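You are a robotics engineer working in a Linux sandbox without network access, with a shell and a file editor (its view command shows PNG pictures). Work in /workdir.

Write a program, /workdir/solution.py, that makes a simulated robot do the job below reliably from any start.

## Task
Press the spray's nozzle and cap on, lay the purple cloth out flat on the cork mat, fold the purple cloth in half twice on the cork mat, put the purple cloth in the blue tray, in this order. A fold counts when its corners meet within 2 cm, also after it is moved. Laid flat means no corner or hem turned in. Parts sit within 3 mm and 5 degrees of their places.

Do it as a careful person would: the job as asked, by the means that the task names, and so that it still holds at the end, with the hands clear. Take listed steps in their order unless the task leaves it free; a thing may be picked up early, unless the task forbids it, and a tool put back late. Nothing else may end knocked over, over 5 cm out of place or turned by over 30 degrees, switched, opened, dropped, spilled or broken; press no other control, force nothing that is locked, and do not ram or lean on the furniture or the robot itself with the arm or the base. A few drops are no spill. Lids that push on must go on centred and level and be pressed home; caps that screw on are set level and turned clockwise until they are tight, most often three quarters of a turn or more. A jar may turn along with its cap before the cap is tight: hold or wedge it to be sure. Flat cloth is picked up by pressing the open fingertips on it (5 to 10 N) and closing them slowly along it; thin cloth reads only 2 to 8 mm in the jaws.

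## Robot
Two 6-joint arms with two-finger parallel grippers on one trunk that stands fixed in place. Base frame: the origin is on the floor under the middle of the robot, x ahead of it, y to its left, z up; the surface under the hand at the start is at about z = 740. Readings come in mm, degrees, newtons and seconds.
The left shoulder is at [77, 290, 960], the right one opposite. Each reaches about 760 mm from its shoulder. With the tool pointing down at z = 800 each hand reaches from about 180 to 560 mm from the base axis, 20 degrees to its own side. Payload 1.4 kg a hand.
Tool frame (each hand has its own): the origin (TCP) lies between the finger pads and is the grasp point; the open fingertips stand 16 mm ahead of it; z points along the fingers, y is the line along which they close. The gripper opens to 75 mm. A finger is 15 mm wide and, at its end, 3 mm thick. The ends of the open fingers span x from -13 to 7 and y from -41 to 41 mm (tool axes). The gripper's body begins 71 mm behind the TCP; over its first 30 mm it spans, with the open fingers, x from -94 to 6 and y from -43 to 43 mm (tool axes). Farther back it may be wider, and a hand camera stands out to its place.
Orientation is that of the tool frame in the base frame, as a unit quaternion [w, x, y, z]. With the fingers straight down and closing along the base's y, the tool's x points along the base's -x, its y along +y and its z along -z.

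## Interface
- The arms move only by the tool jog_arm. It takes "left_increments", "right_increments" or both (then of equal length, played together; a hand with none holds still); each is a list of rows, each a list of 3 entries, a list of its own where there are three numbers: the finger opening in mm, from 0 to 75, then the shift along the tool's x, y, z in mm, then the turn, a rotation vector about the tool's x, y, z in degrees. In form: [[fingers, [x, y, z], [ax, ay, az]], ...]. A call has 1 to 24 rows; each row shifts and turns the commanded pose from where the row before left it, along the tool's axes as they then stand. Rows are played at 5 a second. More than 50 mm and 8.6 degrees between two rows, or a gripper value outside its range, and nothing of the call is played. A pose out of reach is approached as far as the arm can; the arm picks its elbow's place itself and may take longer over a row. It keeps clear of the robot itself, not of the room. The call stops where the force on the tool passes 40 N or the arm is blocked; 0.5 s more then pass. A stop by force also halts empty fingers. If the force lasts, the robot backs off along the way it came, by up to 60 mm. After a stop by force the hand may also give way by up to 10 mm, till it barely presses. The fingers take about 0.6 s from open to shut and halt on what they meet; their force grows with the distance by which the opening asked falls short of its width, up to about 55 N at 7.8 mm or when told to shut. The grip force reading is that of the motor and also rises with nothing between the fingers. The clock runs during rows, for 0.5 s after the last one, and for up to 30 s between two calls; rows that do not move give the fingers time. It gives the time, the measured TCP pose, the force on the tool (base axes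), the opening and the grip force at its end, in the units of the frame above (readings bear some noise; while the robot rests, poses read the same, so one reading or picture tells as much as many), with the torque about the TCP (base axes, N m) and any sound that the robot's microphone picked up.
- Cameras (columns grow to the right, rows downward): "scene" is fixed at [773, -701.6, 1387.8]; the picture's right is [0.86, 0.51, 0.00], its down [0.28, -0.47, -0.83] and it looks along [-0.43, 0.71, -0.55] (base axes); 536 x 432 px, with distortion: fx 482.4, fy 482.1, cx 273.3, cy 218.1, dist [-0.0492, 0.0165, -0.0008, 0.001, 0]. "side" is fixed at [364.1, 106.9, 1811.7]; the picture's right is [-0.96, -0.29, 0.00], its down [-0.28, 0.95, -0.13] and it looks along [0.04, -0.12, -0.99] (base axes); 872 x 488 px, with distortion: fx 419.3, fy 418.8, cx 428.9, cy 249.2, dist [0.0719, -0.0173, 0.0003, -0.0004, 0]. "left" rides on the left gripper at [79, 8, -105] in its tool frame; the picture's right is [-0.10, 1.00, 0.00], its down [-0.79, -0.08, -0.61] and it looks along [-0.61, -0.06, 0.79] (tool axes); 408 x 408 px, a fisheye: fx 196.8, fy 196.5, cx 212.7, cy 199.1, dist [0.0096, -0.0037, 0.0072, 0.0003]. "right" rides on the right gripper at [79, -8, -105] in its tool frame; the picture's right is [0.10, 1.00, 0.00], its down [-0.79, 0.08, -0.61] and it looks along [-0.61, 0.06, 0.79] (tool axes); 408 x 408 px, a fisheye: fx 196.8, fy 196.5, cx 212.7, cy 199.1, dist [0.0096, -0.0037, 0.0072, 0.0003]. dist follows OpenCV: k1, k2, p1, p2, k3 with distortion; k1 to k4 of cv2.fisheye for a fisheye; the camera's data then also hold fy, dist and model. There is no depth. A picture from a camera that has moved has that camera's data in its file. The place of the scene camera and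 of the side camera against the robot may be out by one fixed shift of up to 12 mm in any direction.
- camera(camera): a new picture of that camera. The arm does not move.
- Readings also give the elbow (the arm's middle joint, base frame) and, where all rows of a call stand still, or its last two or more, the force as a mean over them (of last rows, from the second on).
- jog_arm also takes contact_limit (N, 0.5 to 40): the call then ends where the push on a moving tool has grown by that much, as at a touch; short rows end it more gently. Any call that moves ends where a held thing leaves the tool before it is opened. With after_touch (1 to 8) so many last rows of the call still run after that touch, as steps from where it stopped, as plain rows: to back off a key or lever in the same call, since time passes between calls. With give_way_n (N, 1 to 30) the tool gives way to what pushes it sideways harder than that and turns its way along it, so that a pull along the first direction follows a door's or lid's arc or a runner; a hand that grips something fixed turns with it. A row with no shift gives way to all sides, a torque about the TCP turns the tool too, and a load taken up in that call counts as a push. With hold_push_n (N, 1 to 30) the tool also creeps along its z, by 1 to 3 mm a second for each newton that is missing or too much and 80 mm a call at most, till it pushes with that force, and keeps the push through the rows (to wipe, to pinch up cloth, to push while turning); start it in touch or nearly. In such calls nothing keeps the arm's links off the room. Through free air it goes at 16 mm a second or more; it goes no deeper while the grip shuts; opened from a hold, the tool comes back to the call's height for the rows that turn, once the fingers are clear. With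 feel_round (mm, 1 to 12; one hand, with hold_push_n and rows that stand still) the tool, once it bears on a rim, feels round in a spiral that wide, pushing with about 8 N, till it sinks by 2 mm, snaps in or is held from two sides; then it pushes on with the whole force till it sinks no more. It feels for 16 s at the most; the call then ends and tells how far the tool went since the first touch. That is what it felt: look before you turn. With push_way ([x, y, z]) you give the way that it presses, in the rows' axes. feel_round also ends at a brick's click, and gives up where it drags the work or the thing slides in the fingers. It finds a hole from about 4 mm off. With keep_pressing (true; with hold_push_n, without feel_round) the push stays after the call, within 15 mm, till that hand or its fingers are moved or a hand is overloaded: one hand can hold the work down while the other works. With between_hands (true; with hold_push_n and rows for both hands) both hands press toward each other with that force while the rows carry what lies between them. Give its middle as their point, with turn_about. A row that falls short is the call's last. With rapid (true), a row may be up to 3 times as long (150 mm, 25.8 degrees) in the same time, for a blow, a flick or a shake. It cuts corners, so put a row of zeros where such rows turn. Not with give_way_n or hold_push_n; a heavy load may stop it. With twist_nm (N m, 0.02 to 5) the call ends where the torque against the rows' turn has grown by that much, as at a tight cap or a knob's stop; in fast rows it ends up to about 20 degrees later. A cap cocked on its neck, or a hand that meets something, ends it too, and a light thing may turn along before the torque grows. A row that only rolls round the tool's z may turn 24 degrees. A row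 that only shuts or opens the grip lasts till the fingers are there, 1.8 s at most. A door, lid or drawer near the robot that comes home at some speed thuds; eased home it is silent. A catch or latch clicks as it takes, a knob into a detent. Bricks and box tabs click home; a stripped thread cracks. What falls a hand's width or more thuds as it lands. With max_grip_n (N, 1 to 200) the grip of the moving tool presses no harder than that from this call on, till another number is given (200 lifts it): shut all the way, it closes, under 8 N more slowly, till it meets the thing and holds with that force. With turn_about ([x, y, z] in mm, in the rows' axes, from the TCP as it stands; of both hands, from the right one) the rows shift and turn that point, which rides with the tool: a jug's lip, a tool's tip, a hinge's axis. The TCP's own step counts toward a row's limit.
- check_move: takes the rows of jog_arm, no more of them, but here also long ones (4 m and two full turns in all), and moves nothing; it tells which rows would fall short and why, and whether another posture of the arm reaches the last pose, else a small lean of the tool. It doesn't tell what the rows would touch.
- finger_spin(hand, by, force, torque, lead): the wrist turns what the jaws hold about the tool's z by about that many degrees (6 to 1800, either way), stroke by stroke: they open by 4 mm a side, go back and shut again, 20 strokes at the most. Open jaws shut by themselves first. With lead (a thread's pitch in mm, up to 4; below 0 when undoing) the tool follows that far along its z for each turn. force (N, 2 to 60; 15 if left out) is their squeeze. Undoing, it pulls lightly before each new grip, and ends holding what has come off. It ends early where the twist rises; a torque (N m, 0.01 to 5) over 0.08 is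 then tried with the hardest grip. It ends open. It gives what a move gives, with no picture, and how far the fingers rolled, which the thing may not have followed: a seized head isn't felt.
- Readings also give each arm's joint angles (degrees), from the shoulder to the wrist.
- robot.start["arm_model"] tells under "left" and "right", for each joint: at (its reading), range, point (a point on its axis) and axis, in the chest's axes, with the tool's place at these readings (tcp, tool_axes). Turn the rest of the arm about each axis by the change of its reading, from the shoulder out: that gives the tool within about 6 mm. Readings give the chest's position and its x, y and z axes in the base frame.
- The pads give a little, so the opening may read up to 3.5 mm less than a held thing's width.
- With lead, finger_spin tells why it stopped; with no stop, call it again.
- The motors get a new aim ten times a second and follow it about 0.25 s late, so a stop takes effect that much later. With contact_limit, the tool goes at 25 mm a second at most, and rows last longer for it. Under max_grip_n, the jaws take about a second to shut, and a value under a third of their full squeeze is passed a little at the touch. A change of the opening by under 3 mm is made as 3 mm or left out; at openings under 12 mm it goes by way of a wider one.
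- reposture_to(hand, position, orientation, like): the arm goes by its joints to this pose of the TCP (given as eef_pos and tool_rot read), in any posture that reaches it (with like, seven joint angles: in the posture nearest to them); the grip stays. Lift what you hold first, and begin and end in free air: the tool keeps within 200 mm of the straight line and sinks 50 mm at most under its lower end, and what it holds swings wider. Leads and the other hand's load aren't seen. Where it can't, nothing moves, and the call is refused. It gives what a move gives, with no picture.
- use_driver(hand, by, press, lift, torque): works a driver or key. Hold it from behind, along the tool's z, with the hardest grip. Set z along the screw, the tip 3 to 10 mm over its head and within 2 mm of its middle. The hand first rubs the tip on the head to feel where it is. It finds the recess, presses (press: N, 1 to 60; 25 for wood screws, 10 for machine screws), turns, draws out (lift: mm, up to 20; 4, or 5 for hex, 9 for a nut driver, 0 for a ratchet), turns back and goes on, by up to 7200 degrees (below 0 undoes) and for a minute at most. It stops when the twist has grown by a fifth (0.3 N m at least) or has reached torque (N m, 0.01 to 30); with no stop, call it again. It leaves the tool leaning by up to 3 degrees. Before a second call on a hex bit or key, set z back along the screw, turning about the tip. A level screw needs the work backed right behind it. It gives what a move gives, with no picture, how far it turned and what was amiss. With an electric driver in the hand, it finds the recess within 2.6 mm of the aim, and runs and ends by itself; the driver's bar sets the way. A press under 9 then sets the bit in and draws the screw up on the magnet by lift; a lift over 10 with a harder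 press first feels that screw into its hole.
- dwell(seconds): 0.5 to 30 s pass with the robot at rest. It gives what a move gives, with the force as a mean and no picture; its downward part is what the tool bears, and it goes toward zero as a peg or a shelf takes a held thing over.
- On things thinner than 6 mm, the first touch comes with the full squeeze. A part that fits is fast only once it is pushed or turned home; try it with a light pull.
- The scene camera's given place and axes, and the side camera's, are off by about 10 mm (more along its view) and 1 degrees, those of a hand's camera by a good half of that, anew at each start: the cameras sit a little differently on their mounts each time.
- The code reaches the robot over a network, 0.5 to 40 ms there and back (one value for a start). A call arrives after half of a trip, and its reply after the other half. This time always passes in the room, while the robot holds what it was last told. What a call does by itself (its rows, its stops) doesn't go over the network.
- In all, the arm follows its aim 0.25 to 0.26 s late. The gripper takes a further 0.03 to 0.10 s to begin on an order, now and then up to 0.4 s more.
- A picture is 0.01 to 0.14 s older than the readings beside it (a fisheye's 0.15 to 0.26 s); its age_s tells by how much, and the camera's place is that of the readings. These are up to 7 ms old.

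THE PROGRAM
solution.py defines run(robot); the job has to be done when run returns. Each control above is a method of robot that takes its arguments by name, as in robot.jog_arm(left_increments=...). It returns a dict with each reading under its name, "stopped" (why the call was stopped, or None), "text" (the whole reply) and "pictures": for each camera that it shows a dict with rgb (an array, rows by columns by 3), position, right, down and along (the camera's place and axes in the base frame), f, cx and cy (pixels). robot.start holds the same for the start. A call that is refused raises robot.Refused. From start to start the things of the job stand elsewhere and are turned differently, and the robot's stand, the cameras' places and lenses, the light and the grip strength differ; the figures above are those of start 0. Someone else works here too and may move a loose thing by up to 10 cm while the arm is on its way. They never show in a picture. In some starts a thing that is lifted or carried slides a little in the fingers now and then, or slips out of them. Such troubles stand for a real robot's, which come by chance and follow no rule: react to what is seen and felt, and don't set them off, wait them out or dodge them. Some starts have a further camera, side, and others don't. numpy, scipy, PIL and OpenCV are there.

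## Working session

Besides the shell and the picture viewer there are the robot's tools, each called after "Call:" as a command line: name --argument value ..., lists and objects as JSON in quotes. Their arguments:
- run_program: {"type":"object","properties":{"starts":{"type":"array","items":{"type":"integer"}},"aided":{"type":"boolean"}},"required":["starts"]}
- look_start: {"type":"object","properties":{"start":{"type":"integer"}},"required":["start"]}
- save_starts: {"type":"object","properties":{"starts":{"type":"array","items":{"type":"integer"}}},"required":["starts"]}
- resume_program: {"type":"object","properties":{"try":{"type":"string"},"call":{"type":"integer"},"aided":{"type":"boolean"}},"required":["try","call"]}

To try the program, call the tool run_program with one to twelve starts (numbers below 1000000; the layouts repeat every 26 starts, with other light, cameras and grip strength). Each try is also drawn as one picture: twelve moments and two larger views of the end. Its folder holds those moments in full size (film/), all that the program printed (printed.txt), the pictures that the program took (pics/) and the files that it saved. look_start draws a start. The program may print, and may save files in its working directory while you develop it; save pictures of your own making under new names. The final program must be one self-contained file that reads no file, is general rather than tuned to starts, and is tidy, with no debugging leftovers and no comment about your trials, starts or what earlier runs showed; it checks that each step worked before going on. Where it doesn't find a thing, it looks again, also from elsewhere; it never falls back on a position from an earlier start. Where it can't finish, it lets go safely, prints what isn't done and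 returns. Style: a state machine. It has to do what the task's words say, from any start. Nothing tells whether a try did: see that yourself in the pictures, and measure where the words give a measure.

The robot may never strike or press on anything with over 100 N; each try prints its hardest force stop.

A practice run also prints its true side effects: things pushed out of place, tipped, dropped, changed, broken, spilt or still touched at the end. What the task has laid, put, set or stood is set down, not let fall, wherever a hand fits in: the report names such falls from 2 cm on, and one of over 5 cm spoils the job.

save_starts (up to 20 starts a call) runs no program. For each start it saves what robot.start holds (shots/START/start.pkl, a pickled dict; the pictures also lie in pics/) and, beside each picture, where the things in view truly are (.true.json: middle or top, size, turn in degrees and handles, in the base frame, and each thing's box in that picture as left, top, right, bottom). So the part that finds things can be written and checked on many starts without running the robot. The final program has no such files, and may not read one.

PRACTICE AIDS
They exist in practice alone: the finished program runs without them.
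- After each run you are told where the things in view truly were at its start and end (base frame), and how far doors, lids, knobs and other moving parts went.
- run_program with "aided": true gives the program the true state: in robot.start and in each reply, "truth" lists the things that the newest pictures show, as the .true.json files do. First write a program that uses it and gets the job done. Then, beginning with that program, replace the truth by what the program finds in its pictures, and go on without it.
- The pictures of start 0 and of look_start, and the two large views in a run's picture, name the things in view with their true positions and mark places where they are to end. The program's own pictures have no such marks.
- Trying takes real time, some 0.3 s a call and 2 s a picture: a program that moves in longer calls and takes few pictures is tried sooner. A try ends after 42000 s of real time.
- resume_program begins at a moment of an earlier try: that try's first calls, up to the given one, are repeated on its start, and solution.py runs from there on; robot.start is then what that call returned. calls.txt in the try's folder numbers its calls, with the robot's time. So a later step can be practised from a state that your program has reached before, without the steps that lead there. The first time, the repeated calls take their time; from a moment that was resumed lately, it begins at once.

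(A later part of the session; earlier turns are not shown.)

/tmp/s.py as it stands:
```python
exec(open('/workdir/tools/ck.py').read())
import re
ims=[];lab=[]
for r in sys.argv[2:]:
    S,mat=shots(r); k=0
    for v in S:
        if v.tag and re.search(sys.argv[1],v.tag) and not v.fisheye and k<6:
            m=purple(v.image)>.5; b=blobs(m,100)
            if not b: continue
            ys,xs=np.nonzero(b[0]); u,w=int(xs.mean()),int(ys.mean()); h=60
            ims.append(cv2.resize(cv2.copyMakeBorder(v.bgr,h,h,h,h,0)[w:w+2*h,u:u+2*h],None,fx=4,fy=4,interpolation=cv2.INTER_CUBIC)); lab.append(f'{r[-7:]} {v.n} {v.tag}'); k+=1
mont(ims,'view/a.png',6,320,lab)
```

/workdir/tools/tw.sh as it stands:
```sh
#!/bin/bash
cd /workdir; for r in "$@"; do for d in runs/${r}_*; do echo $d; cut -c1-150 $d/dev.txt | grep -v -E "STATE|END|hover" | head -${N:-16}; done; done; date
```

Call:
resume_program --try "100_start0" --call 230 --aided true

```text
start 0: the program ran to its end; ended at 348 s after 28 calls; force stops 0; side effects: none; picture: runs/111_start0/film.png
truly, at the start (base frame, mm): screen spray bottle middle [486.0, -245.0, 797.0], turned -74.0 degrees; black spray nozzle middle [389.0, -268.0, 748.0], turned 77.0 degrees; teal spray cap middle [341.0, -250.0, 753.0], turned 71.0 degrees; purple cloth middle [371.0, 322.0, 759.0], its own corners [[451.0, 321.0, 743.0], [423.0, 248.0, 741.0], [302.0, 335.0, 741.0], [381.0, 419.0, 741.0]], 24% lying open; cork mat top [438.0, -20.0, 743.0], turned -90.0 degrees; blue tray top [633.0, 310.0, 744.0], turned -90.0 degrees; new display middle [391.0, -406.0, 755.0], turned -90.0 degrees; cracked display middle [458.0, -557.0, 775.0], turned -90.0 degrees; blue keypad cover middle [458.0, -583.0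, 777.0], turned -90.0 degrees; small parts board middle [463.0, -406.0, 746.0], turned -90.0 degrees; red scrap tray middle [463.0, -751.0, 752.0], turned -90.0 degrees
truly, at the end (base frame, mm): screen spray bottle middle [486.0, -245.0, 797.0], turned -74.0 degrees; black spray nozzle middle [389.0, -268.0, 748.0], turned 77.0 degrees; teal spray cap middle [341.0, -250.0, 753.0], turned 71.0 degrees; purple cloth middle [655.0, 296.0, 749.0], its own corners [[613.0, 215.0, 752.0], [603.0, 222.0, 745.0], [604.0, 209.0, 745.0], [600.0, 209.0, 745.0]], 26% lying open; cork mat top [438.0, -20.0, 743.0], turned -90.0 degrees; blue tray top [633.0, 310.0, 744.0], turned -90.0 degrees; blue tray middle [633.0, 310.0, 755.0], turned -90.0 degrees; new display middle [391.0, -406.0, 755.0], turned -90.0 degrees; small parts board middle [463.0, -406.0, 746.0], turned -90.0 degrees; cracked display middle [458.0, -557.0, 775.0], turned -90.0 degrees; blue keypad cover middle [458.0, -583.0, 777.0], turned -90.0 degrees
```

Call:
resume_program --try "100_start0" --call 230 --aided true

```text
start 0: the program ran to its end; ended at 344 s after 26 calls; force stops 0; side effects: none; picture: runs/112_start0/film.png
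truly, at the start (base frame, mm): screen spray bottle middle [486.0, -245.0, 797.0], turned -74.0 degrees; black spray nozzle middle [389.0, -268.0, 748.0], turned 77.0 degrees; teal spray cap middle [341.0, -250.0, 753.0], turned 71.0 degrees; purple cloth middle [371.0, 322.0, 759.0], its own corners [[451.0, 321.0, 743.0], [423.0, 248.0, 741.0], [302.0, 335.0, 741.0], [381.0, 419.0, 741.0]], 24% lying open; cork mat top [438.0, -20.0, 743.0], turned -90.0 degrees; blue tray top [633.0, 310.0, 744.0], turned -90.0 degrees; new display middle [391.0, -406.0, 755.0], turned -90.0 degrees; cracked display middle [458.0, -557.0, 775.0], turned -90.0 degrees; blue keypad cover middle [458.0, -583.0, 777.0], turned -90.0 degrees; small parts board middle [463.0, -406.0, 746.0], turned -90.0 degrees; red scrap tray middle [463.0, -751.0, 752.0], turned -90.0 degrees
truly, at the end (base frame, mm): screen spray bottle middle [486.0, -245.0, 797.0], turned -74.0 degrees; black spray nozzle middle [389.0, -268.0, 748.0], turned 77.0 degrees; teal spray cap middle [341.0, -250.0, 753.0], turned 71.0 degrees; purple cloth middle [619.0, 303.0, 749.0], its own corners [[699.0, 257.0, 751.0], [683.0, 238.0, 745.0], [698.0, 241.0, 745.0], [702.0, 242.0, 745.0]], 27% lying open; cork mat top [438.0, -20.0, 743.0], turned -90.0 degrees; blue tray top [633.0, 310.0, 744.0], turned -90.0 degrees; blue tray middle [633.0, 310.0, 755.0], turned -90.0 degrees; new display middle [391.0, -406.0, 755.0], turned -90.0 degrees; small parts board middle [463.0, -406.0, 746.0], turned -90.0 degrees; cracked display middle [458.0, -557.0, 775.0], turned -90.0 degrees; blue keypad cover middle [458.0, -583.0, 777.0], turned -90.0 degrees
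```

```bash
cd /workdir && tools/tw.sh 111 112; tools/py /tmp/s.py 'rake|tow|free' 111_start0 112_start0
```

```text
runs/111_start0
[230] VARIANT {'how3': 'apex', 'in3': 24.0, 'lead3': 3.0}
[243]     before w39.5 (54, 12, 0) turn 8 DAB-C [7,2,7] [9,-10,0] [11,-2,0] max 14
[244]    stroked [-3,-1,2]
[245]     rake w7.0 (54, 12, 1) turn 9 DAB-C [9,4,7] [9,-11,0] [11,-2,0] max 15
[245]    turns [129,112,96,81,69,59,50,43,45,46,46,47,47]
[247]     tow w3.0 (23, 13, -1) turn -21 DAB-C [7,6,7] [10,-8,0] [11,-2,0] max 15
[249]     tow w3.0 (-18, 14, 0) turn -62 DAB-C [7,7,7] [9,-8,0] [11,-1,0] max 16
[251]     tow w3.0 (-45, 13, 0) turn -87 DAB-C [7,8,7] [10,-6,0] [11,0,0] max 15
[253]     tow w3.0 (-46, 28, 6) turn -89 DAB-C [15,6,11] [17,-8,3] [19,-2,3] max 19
[255]     tow w3.0 (-38, 29, 16) turn -75 DAB-C [9,8,7] [12,-6,0] [13,-1,0] max 15
[258]     free w19.9 (-39, 30, 18) turn -76 DAB-C [9,8,7] [12,-6,0] [13,-2,0] max 15
runs/112_start0
[230] VARIANT {'in3': 22.0, 'lead3': 16.0}
[243]     before w37.6 (11, 12, 0) turn 8 DAB-C [7,2,7] [9,-10,0] [11,-2,0] max 14
[244]    stroked [5,-1,2]
[245]     rake w4.2 (9, 12, 2) turn 8 DAB-C [10,4,8] [11,-9,0] [12,-2,0] max 14
[247]     tow w4.0 (5, 25, -2) turn 12 DAB-C [12,13,7] [15,-1,0] [12,-1,0] max 18
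[249]     tow w4.0 (3, 26, -2) turn 14 DAB-C [13,12,7] [16,-2,0] [12,-1,0] max 19
[251]     tow w4.0 (2, 26, -2) turn 18 DAB-C [19,16,6] [18,1,0] [16,0,0] max 25
[253]     tow w4.0 (-3, 32, 7) turn 7 DAB-C [18,17,6] [18,2,0] [15,1,0] max 25
[256]     free w19.9 (-3, 33, 8) turn 7 DAB-C [18,17,6] [19,1,0] [15,1,0] max 25
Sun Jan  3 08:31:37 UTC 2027
```

View /workdir/view/a.png

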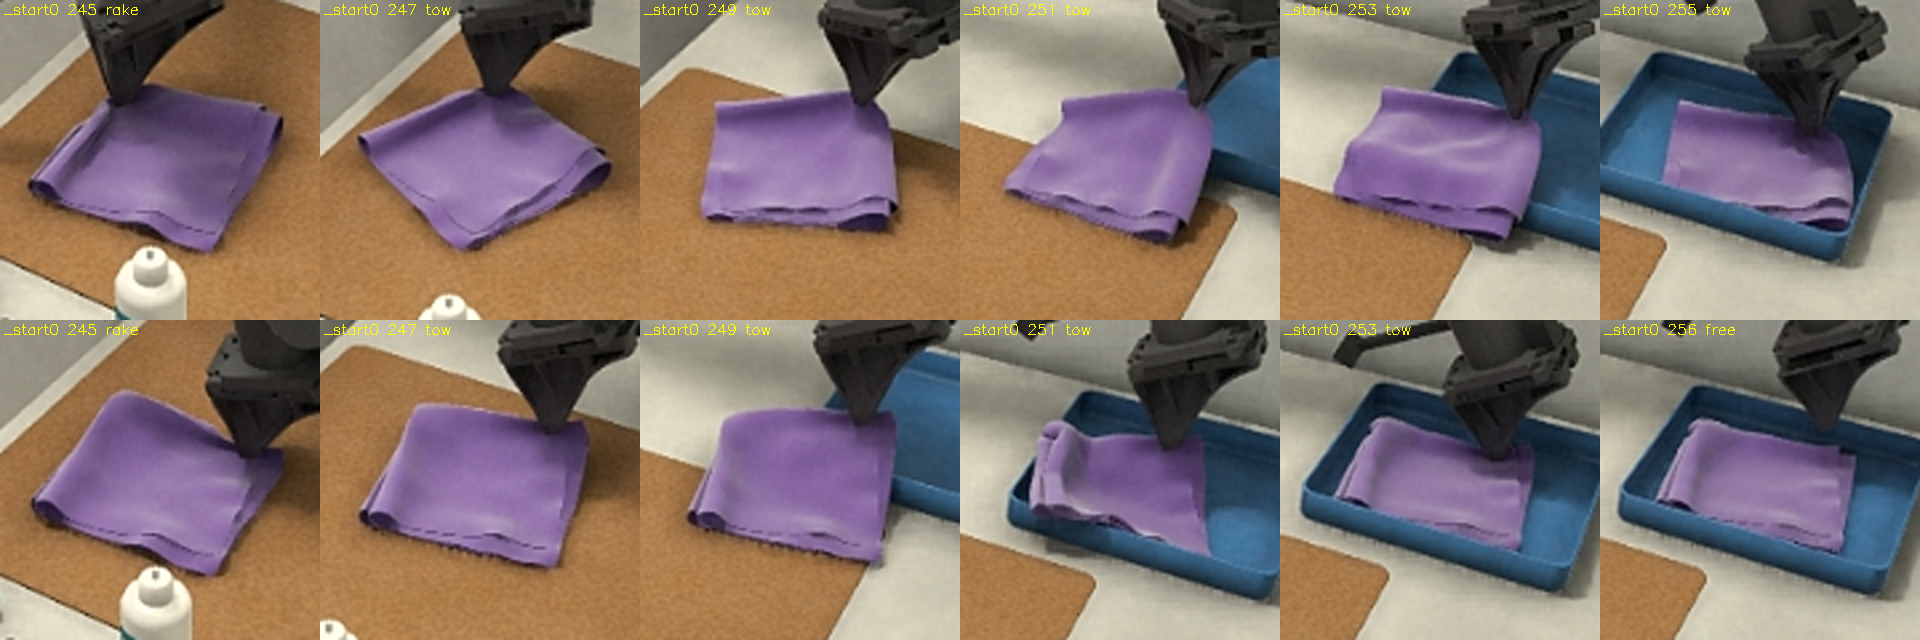

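```bash
cd /workdir; for r in runs/100_start*; do awk -v r=${r#runs/100_} '/STATE fold_first/{buf=""} /DRAW fold1|MISS1/{buf=buf "\n" substr($0,1,130)} /STATE take_end/{on=1;n=0; print "== " r buf} on&&/DRAW|corner|rake|under|lifted|STOP/{ if(n<8) print substr($0,1,130); n++} /STATE fold_second|FAILED/{on=0}' $r/dev.txt; done | head -130
```

```text
== start0
[159] DRAW fold1 {'pre': 0.0, 'fall1': (20.0, (7.0, 4.0), 30.0)}
[190]    MISS1 [[0,3],[1,2]] ['[-6,12,-9]', '[-8,0,0]']
[191] DRAW fold2 {'lean2': 15.0}
[191]    corner [-1,6] 1:[3,9,1] 2:[2,1,1]
[195]    corner [0,4] 0:[-1,9,5] 3:[12,5,14]
[199]    rake [('r', 20.0, (7, 33), '[-2,2,1]', 5.9, 8)]
[206]    under 0.0 0.66
[207]     lifted r w2.3 (6, 34, -1) 0:[-2,-5,11] 3:[-1,-8,14]
== start1
[363] DRAW fold1 {'pre': 0.0, 'fall1': (22.0, (9.0, 5.0), 24.0)}
[405]    MISS1 [[2,1],[3,0]] ['[8,9,-7]', '[-1,-4,-17]']
[406] DRAW fold2 {'lean2': 40.0}
[406]    corner [3,1] 0:[3,6,18] 3:[-1,7,1]
[410]    corner [3,0] 1:[11,13,12] 2:[2,5,5]
[414]    rake [('r', 20.0, (-1, 38), '[-3,4,0]', 1.9, 6)]
[421]    under 1.0 0.0
[422]     lifted r w1.9 (-1, 39, -1) 1:[-1,-3,7] 2:[-36,-11,-33]
[430]    corner [0,0] 1:[17,2,13] 2:[5,-3,7]
[434]    rake [('r', 22.0, (-1, 35), '[-1,1,0]', 2.4, 5)]
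== start13
[216] DRAW fold1 {'pre': 0.0, 'fall1': (20.0, (7.0, 4.0), 30.0)}
[247]    MISS1 [[1,0],[2,3]] ['[-7,4,-12]', '[-13,0,-9]']
[248] DRAW fold2 {'lean2': 15.0}
[248]    corner [2,0] 2:[0,18,1] 3:[0,5,10]
[252]    corner [0,0] 0:[3,5,13] 1:[-1,12,1]
[256]    rake [('r', 20.0, (0, 25), '[-5,5,3]', 1.7, 4)]
[263]    under 0.88 0.01
[264]     lifted r w1.7 (-2, 26, 0) 0:[-1,-1,9] 1:[-34,3,-44]
[272]    corner [0,0] 0:[0,3,12] 1:[2,10,1]
[276]    rake [('r', 22.0, (0, 25), '[-2,0,1]', 2.3, 10)]
== start16
[464] DRAW fold1 {'pre': 0.0, 'fall1': (22.0, (9.0, 5.0), 24.0)}
[506]    MISS1 [[1,0],[2,3]] ['[-12,19,0]', '[-4,-9,-7]']
[507] DRAW fold2 {'lean2': 15.0}
[507]    corner [-1,2] 2:[2,3,1] 3:[11,0,8]
[511]    corner [0,4] 0:[18,-9,1] 1:[0,4,1]
[515]    rake [('r', 20.0, (-4, 40), '[-7,4,-1]', 2.8, 6)]
[522]    under 0.0 0.5
[523]     lifted r w1.8 (-6, 42, 0) 0:[-9,-18,-7] 1:[-3,-1,9]
== start18
[342] DRAW fold1 {'pre': 0.0, 'fall1': (22.0, (9.0, 5.0), 24.0)}
[373]    MISS1 [[3,2],[0,1]] ['[1,2,-10]', '[9,-12,-12]']
[374] DRAW fold2 {'lean2': 15.0}
[374]    corner [0,2] 0:[1,1,1] 1:[13,10,13]
[378]    corner [2,0] 2:[1,4,11] 3:[-1,3,1]
[382]    rake [('r', 20.0, (-2, 38), '[-5,2,1]', 2.4, 7)]
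[389]    under 0.0 0.85
[390]     lifted r w2.4 (-3, 39, 0) 2:[-1,-12,14] 3:[-3,0,-2]
== start23
[181] DRAW fold1 {'pre': 0.0, 'fall1': (20.0, (7.0, 4.0), 30.0)}
[234]    MISS1 [[1,0],[2,3]] ['[-10,10,-16]', '[-11,-2,-11]']
[235] DRAW fold2 {'lean2': 15.0}
[235]    corner [2,-1] 2:[0,17,1] 3:[1,6,12]
[239]    corner [2,4] 0:[7,7,17] 1:[-3,17,1]
[243] STOP jog_arm stopped in row 14 (right hand): the held thing left the tool; the commanded pose is now the measured one
[243]    rake [('r', 20.0, (3, 40), '[-7,5,3]', 3.7, 5)]
[250]    under 0.61 0.25
[251]     lifted r w2.0 (3, 42, -1) 0:[-2,-3,15] 1:[-48,7,-37]
[259]    corner [0,0] 0:[3,3,22] 1:[-9,16,1]
== start23
[461] DRAW fold1 {'pre': 0.0, 'fall1': (22.0, (9.0, 5.0), 24.0)}
[492]    MISS1 [[2,3],[1,0]] ['[0,2,-2]', '[-5,-2,2]']
[493] DRAW fold2 {'lean2': 15.0}
[493]    corner [1,2] 0:[2,0,4] 1:[0,5,6]
[497]    corner [0,3] 2:[0,1,1] 3:[2,1,3]
[501] STOP jog_arm stopped in row 11 (right hand): the held thing left the tool; the commanded pose is now the measured one
[501]    rake [('r', 20.0, (-2, 45), '[-11,3,2]', 15.2, 6)]
[508]    under 1.0 0.0
[509]     lifted r w2.0 (2, 46, -5) 2:[-44,-13,-28] 3:[-2,-7,8]
[517]    corner [0,1] 2:[0,0,1] 3:[7,-4,7]
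== start3
[217] DRAW fold1 {'pre': 0.0, 'fall1': (22.0, (9.0, 5.0), 24.0)}
[248]    MISS1 [[3,0],[2,1]] ['[-11,5,-8]', '[-3,-5,-5]']
[249] DRAW fold2 {'lean2': 40.0}
[249]    corner [1,-1] 1:[6,-1,13] 2:[1,2,8]
[253]    corner [4,-2] 0:[2,3,9] 3:[-4,13,1]
[257]    rake [('r', 20.0, (4, 35), '[-9,3,1]', 3.1, 8)]
[264]    under 0.0 0.47
[265]     lifted r w2.8 (4, 36, 0) 0:[-2,-9,13] 3:[-2,5,-1]
== start6
[256] DRAW fold1 {'pre': 20.0, 'fall1': (22.0, (9.0, 5.0), 24.0)}
[301]    MISS1 [[0,1],[3,2]] ['[-12,0,0]', '[-11,-7,-14]']
[302] DRAW fold2 {'lean2': 15.0}
[302]    corner [2,6] 2:[3,6,16] 3:[-4,17,2]
[306]    corner [2,4] 0:[4,10,1] 1:[3,-2,1]
[310]    rake [('r', 20.0, (-3, 25), '[-6,1,2]', 7.0, 10)]
[317]    under 0.87 0.0
[318]     lifted r w1.8 (-5, 26, 0) 0:[-33,-6,-36] 1:[-3,-5,-9]
[326]    corner [0,0] 0:[3,8,1] 1:[7,7,1]
[330]    rake [('r', 22.0, (-3, 22), '[-2,4,2]', 2.1, 10)]
== start9
[249] DRAW fold1 {'pre': 20.0, 'fall1': (20.0, (7.0, 4.0), 30.0)}
[294]    MISS1 [[2,3],[1,0]] ['[8,13,-2]', '[-6,-4,1]']
[295] DRAW fold2 {'lean2': 40.0}
[295]    corner [0,-1] 0:[3,1,4] 1:[-1,7,5]
[299]    corner [1,-2] 2:[1,7,9] 3:[15,14,11]
[303]    rake [('r', 20.0, (-2, 42), '[-3,4,1]', 2.3, 6)]
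[310]    under 0.0 0.62
[311]     lifted r w2.3 (-1, 45, -1) 2:[-2,-2,7] 3:[-2,-4,10]
```

```bash
cd /workdir && cp src/fold.py src/fold_ctx16.py && cp src/job.py src/job_ctx16.py && sed -n 1,55p src/job.py && cat src/clothsee.py && cat tools/force.py && cat /tmp/fl
```

```text
# ---------------------------------------------------------------- the job

class Job:
    """The state machine. Each state does one step, checks it and returns the next state."""

    # Places over the mat's middle (x, y outward, z) and postures (yaw, tilt, lean) from which a hand sees the mat.
    SIGHTS = [(-80, 250, 250, -20, 0, 0), (-20, 150, 200, -60, 15, 0), (40, 130, 185, 20, 25, 10), (-60, 110, 130, -90, -15, 10),
              (-60, 120, 230, 40, -10, -15), (60, 200, 220, -30, 35, 0), (-110, 170, 185, -30, 10, -20)]
    # Places (x, y from the mat's middle) and postures (yaw, tilt) from which the right hand sees the spray's parts.
    LOOKOUTS = [(-150, -230, -15, 0), (-40, -330, 35, 20), (0, -150, -45, 20), (60, -200, -10, 35), (-100, -100, 0, 10),
                (-100, -380, 60, -5), (-140, -140, -70, -15)]

    def __init__(self, robot):
        self.rig = Rig(robot)
        self.left, self.right = self.rig.arms
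        self.loose = [Nozzle, Cap]
        self.bottle = self.part = self.seen = self.hold = self.goal = None
        self.held_last, self.areas = [], []
        self.visits, self.recheck = {}, self.locate_tray

    def count(self, name, most):
        """Count one more go at something, and give up if there have been too many."""
        self.visits[name] = self.visits.get(name, 0) + 1
        if self.visits[name] > most:
            raise GiveUp(f"{name} did not work in {most} goes")
        return self.visits[name]

    def calibrate(self):
        """Find the mat, and fit both arms' models and the fixed cameras to it."""
        rig = self.rig
        self.count("finding the mat", 3)
        rig.mat = Mat.find([View(rig.picture(name)) for name in rig.fixed])
        if rig.mat is None:
            raise Failed("the mat is not to be seen")
        middle = vec(np.clip(rig.mat.centre[0], 420.0, 470.0), *rig.mat.centre[1:])
        glide(rig, {arm: home(arm) for arm in rig.arms}, {arm: [OPEN] for arm in rig.arms})
        for arm in rig.arms:
            side = arm.kin.sign
            for x, y, z, yaw, tilt, lean in self.SIGHTS:
                pose = middle + vec(x, side * y, z), tool_axes(side * yaw, tilt, side * lean)
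                if arm.margin(*pose) > 2.0:
                    glide(rig, {arm: pose})
                    arm.look()
            glide(rig, {arm: home(arm)})
            if len(arm.model.poses) < 4:
                raise Failed(f"the {arm.side} hand's camera does not show the mat")
        return self.find_parts

    def find_parts(self):
        """Look over the bench for the bottle and the loose parts."""
        rig, arm, kind = self.rig, self.right, self.loose[0]
        go = self.count(f"putting the {kind.name} on", 9)
        views = [rig.look("scene")]


# ---------------------------------------------------------------- seeing the cloth

SIDE = 297.0


def purple(image):
    """How purple each pixel is, from 0 to 1."""
    red, green, blue = np.moveaxis(image / (image.sum(-1, keepdims=True) + 0.08), -1, 0)
    return np.clip(np.minimum((red + blue) / 2.0 - green, 3.0 * (np.minimum(red, blue) - green)) / 0.075, 0.0, 1.0)


def bare(image):
    """How surely each pixel shows the bench, the mat or the tray, from 0 to 1."""
    return (1.0 - purple(image)) * ((image.max(-1) > 0.55) | (image[..., 0] > 1.5 * image[..., 2] + 0.05))


class TopMap:
    """A plan of the bench at 1 mm a cell; rows run along x and columns along y."""

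    def __init__(self, low, high):
        self.low = np.asarray(low, float)[:2]
        x, y = np.meshgrid(np.arange(low[0], high[0]), np.arange(low[1], high[1]), indexing="ij")
        self.xy = np.stack([x, y], -1)

    def of(self, view, image, z):
        return view.sample(image, np.dstack([self.xy, np.full(self.xy.shape[:2], z)]))


def cloth_map(views, plan, z=MAT_Z + 2.0):
    """Cells that some view shows purple and none shows as bare bench, mat or tray."""
    cloth, ground = (np.max([plan.of(view, kind(view.image), z) for view in views], axis=0) for kind in (purple, bare))
    return (cloth > 0.5) & (ground < 0.5)


class Outline:
    """The cloth's outline on the bench, as points 1 mm apart, with its convex corners."""

    def __init__(self, mask, plan, views):
        self.mask, self.plan, self.views = mask, plan, views
        contour = max(cv2.findContours(mask.astype(np.uint8), cv2.RETR_EXTERNAL, cv2.CHAIN_APPROX_NONE)[0], key=len)
        points = ndimage.gaussian_filter1d(contour[:, 0, ::-1] + plan.low, 1.5, axis=0, mode="wrap")
        points = np.vstack([points, points[:1]])
        length = np.concatenate([[0.0], np.cumsum(norm(np.diff(points, axis=0)))])
        steps = np.arange(0.0, length[-1], 1.0)
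        self.points = np.column_stack([np.interp(steps, length, column) for column in points.T] + [0 * steps + MAT_Z])
        self.area = cv2.contourArea(contour) / SIDE ** 2
        self.centre = at_height(plan.xy[mask].mean(0), MAT_Z)
        if self.turning(20).sum() < 0:
            self.points = self.points[::-1]
        turning = self.turning(22)
        peaks = (turning == ndimage.maximum_filter1d(turning, 41, mode="wrap")) & (turning > 28.0)
        self.corners = [Corner(self, index) for index in np.flatnonzero(peaks)]

    def turning(self, reach):
        ahead = np.roll(self.points, -reach, 0) - self.points
        return wrap(heading(ahead) - heading(np.roll(ahead, reach, 0)))

    def stretch(self, first, last):
        return self.points[np.arange(first, last) % len(self.points)]


class Corner:
    """A convex corner of the outline: its point, its inner angle and the direction into the cloth."""

    def __init__(self, outline, index):
        self.index = index
        self.point = outline.points[index]
        back, ahead = outline.stretch(index - 40, index - 8)[::-1], outline.stretch(index + 8, index + 40)
        self.sides = [unit(side[16:].mean(0) - side[:16].mean(0)) for side in (back, ahead)]
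        self.angle = np.degrees(np.arccos(np.clip(self.sides[0] @ self.sides[1], -1.0, 1.0)))
        self.inward = unit(unit(back.mean(0) - self.point) + unit(ahead.mean(0) - self.point))


class Quad:
    """Four straight lines fitted to an outline. The corners run anticlockwise."""

    def __init__(self, outline):
        points = outline.points
        box = np.pad(cv2.boxPoints(cv2.minAreaRect(points[:, :2].astype(np.float32))), [(0, 0), (0, 1)], constant_values=MAT_Z)
        corners = box[np.argsort(heading(box - box.mean(0)))].astype(float)
        for _ in range(4):
            ways = np.roll(corners, -1, 0) - corners
            share = ((points[:, None] - corners) * ways).sum(-1) / norm(ways) ** 2
            off = np.cross(points[:, None] - corners, unit(ways))[..., 2]
            lines = []
            for k in range(4):
                near = (np.abs(off).argmin(1) == k) & (np.abs(share[:, k] - 0.5) < 0.42)
                slope, shift = np.polyfit(share[near, k], off[near, k], 1) if near.sum() > 20 else (0.0, 0.0)
                out = np.cross(unit(ways[k]), UP)
                lines.append((corners[k] + shift * out, ways[k] + slope * out))
            corners = np.array([p + u * np.cross(q - p, v)[2] / np.cross(u, v)[2] for (p, u), (q, v) in zip(lines[-1:] + lines, lines)])
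        self.corners, self.centre = corners, corners.mean(0)
        self.ways = np.roll(corners, -1, 0) - corners
        self.sides = norm(self.ways)
        self.gaps = norm(points[:, None] - corners).min(0)
        self.wobble = np.abs(off).min(1).max()


def reach_of(view, point, way, aside):
    """How far the cloth reaches from a point near its middle along a way, on lines moved aside by up to a vector."""
    steps = np.arange(85.0, 200.0, 0.5)
    points = point + steps[:, None] * way + np.linspace(0.0, 1.0, 7)[:, None, None] * aside
    red, _, blue = np.moveaxis(view.image, -1, 0)
    cork = view.sample((red - blue) / (red + blue + 0.05), points) > 0.12
    bench = view.sample(bare(view.image), points) > 0.85
    return float(np.median(steps[(cork | bench).argmax(1)]))


class Tray:
    """The blue tray: a square with a low rim."""

    HALF, FLOOR, RIM = 108.0, 744.0, 770.0

    def __init__(self, centre, yaw):
        self.centre, self.axes = at_height(centre, self.FLOOR), rot(2, yaw)

    @classmethod
    def find(cls, views, mat):
        """The tray, if the views together show all of it."""
        plan = TopMap(mat.centre - [250.0, 100.0, 0.0], mat.centre + [480.0, 620.0, 0.0])
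        mask = np.zeros(plan.xy.shape[:2], bool)
        for view in views:
            red, green, blue = np.moveaxis(view.image / (view.image.sum(-1, keepdims=True) + 0.1), -1, 0)
            shown = ((green - red > 0.05) & (blue - green > 0.06)).astype(np.float32)
            mask |= (plan.of(view, shown, cls.FLOOR) > 0.5) & (plan.of(view, shown, cls.RIM) > 0.5)
        patches = blobs(mask, 5000)
        if not patches:
            return None
        centre, sides, yaw = cv2.minAreaRect(plan.xy[patches[0]].astype(np.float32))
        log('   tray', np.array(centre) - mat.centre[:2], np.array(sides), yaw)
        return cls(centre, (yaw + 45.0) % 90.0 - 45.0) if np.abs(np.array(sides) - 2.0 * cls.HALF).max() < 22.0 else None

    def local(self, points):
        return ((points - self.centre) @ self.axes)[..., :2]
# usage: force.py layout state flat|strip|stripx|quarter [PAR overrides]  : one state against the fake robot
exec(open('/workdir/tools/fake.py').read())
import sys
print=builtins.print
def log(*a):
    if str(a[0]).strip() not in('hover','QUAD','halves','tray'): print(*[np.round(x,1) if isinstance(x,float) else x for x in a])
def rel(tag,arms,way,wish): print('   ',tag,int(angle_between(arms[0].axes,wish)),end='')
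def show(*a): pass
def spy(t): pass
def mark(*a): pass
def rect(c,hx,hy,yaw=0): return (np.array([[hx,hy],[-hx,hy],[-hx,-hy],[hx,-hy]])@rot(2,yaw)[:2,:2].T+c[:2])
_held=held
def held(t,holds):
    _held(t,holds)
    if t=='pulled': f.poly=f.poly+[-(max(f.poly[:,0].max()+m[0]-max(m[0]-30.,PAR['far']),0)-12),0]
    if t=='lifted': pass
_rise=rise
def rise(rig,arms,by=UP*70.):
    _rise(rig,arms,by)
    if abs(by[2]-30.)<.1: f.poly=np.minimum(f.poly,[999,f.poly[:,1].max()-45])
if len(sys.argv)>4: PAR.update(eval(sys.argv[4]))
for n in map(int,sys.argv[1].split(',')):
    f,job=make(n,[[0,0]]*4); rig=job.rig; m=rig.mat.centre; print('=====',n,m)
    f.poly=dict(flat=rect(work_place(rig)-m,148,148,2),strip=rect(np.clip(vec(460.,-70.,743.)-m,[-8,10,0],[8,10,0]),148,73,-28),s52=rect(vec(452.,-27.,743.)-m,148,73,-28),stripy=rect(vec(max(m[0]-18,PAR['far'])-74-m[0],work_place(rig)[1]-m[1],0),74,146,1),stripx=rect(vec(-25,0,0),148,73,-2),
      quarter=rect(vec(max(m[0]-18,PAR['far'])-74-m[0],work_place(rig)[1]-m[1]-73,0),73,73,0))[sys.argv[3]]
    job.rig.tray=Tray(m+[195,330,0],0.); job.seen=survey(rig); job.held_last=[c.point for c in job.seen.corners if (c.point-job.seen.centre)[0]*int(os.environ.get('HELD',0))>0]; [step(getattr(job,n)) for n in sys.argv[2].split(',')]
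NOSPRAY=1;LOOP=1;SPY=1;TMAX=750;TAG='r100';VARIANTS=[dict(rakefrom=0.),dict(rakefrom=.66)]*6;CHECK=('fold_first','take_end','stow_cloth');PAR.update(short=190,quarter=220);DRAW=dict(spread=dict(depth0=[19.,22.],fall0=[(22.,(9.,5.),20.),(22.,(0.,3.),0.)]),fold1=dict(pre=[0.,20.],fall1=[(22.,(9.,5.),24.),(20.,(7.,4.),30.)]),fold2=dict(lean2=[40.,15.]),stow=dict(fall3=[(20.,(0.,5.)),(30.,(0.,5.))]))
```

```bash
cd /workdir && wc -l src/*.py && cat /tmp/fl && cat tools/dev.sh
```

```text
   188 src/arm.py
    42 src/arm0.py
   223 src/calib.py
   322 src/cloth.py
   289 src/cloth_ctx15.py
   136 src/clothsee.py
    97 src/dev.py
    14 src/dev0.py
    87 src/exp_base.py
   136 src/exp_classic.py
    66 src/exp_corner.py
    27 src/exp_damage.py
    43 src/exp_diag.py
    31 src/exp_diag2.py
    11 src/exp_edge.py
    42 src/exp_fold.py
   104 src/exp_fold2.py
    54 src/exp_fold3.py
    42 src/exp_job.py
    57 src/exp_lift2.py
    25 src/exp_mirror.py
    47 src/exp_mount.py
   124 src/exp_old2.py
    27 src/exp_prim.py
    43 src/exp_rake.py
    26 src/exp_rel.py
    38 src/exp_scoop.py
     7 src/exp_spray.py
    65 src/exp_tow.py
    16 src/exp_two.py
    21 src/exp_watch.py
   301 src/fold.py
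   176 src/fold_crease.py
   228 src/fold_ctx10.py
   305 src/fold_ctx15.py
   301 src/fold_ctx16.py
   176 src/fold_old.py
   208 src/fold_slay.py
   242 src/fold_twohand.py
   327 src/job.py
   301 src/job_crease.py
   302 src/job_ctx10.py
   320 src/job_ctx15.py
   327 src/job_ctx16.py
   302 src/job_old.py
   302 src/job_slay.py
   138 src/kin.py
    26 src/main.py
   182 src/parts.py
   163 src/plan.py
   142 src/slay.py
   247 src/spray.py
    70 src/view.py
  7536 total
NOSPRAY=1;LOOP=1;SPY=1;TMAX=750;TAG='r100';VARIANTS=[dict(rakefrom=0.),dict(rakefrom=.66)]*6;CHECK=('fold_first','take_end','stow_cloth');PAR.update(short=190,quarter=220);DRAW=dict(spread=dict(depth0=[19.,22.],fall0=[(22.,(9.,5.),20.),(22.,(0.,3.),0.)]),fold1=dict(pre=[0.,20.],fall1=[(22.,(9.,5.),24.),(20.,(7.,4.),30.)]),fold2=dict(lean2=[40.,15.]),stow=dict(fall3=[(20.,(0.,5.)),(30.,(0.,5.))]))
#!/bin/bash
# usage: dev.sh "python settings"   (dev build of the state machine)
cd /workdir; (cat src/kin.py src/view.py src/calib.py src/arm.py src/plan.py src/parts.py src/spray.py src/clothsee.py src/cloth.py src/fold.py src/job.py src/main.py src/dev.py src/exp_base.py src/exp_job.py src/exp_fold3.py $EXTRA; echo "STOP=();CHECK=()"; echo "$1") > solution.py; python3 -m py_compile solution.py
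```

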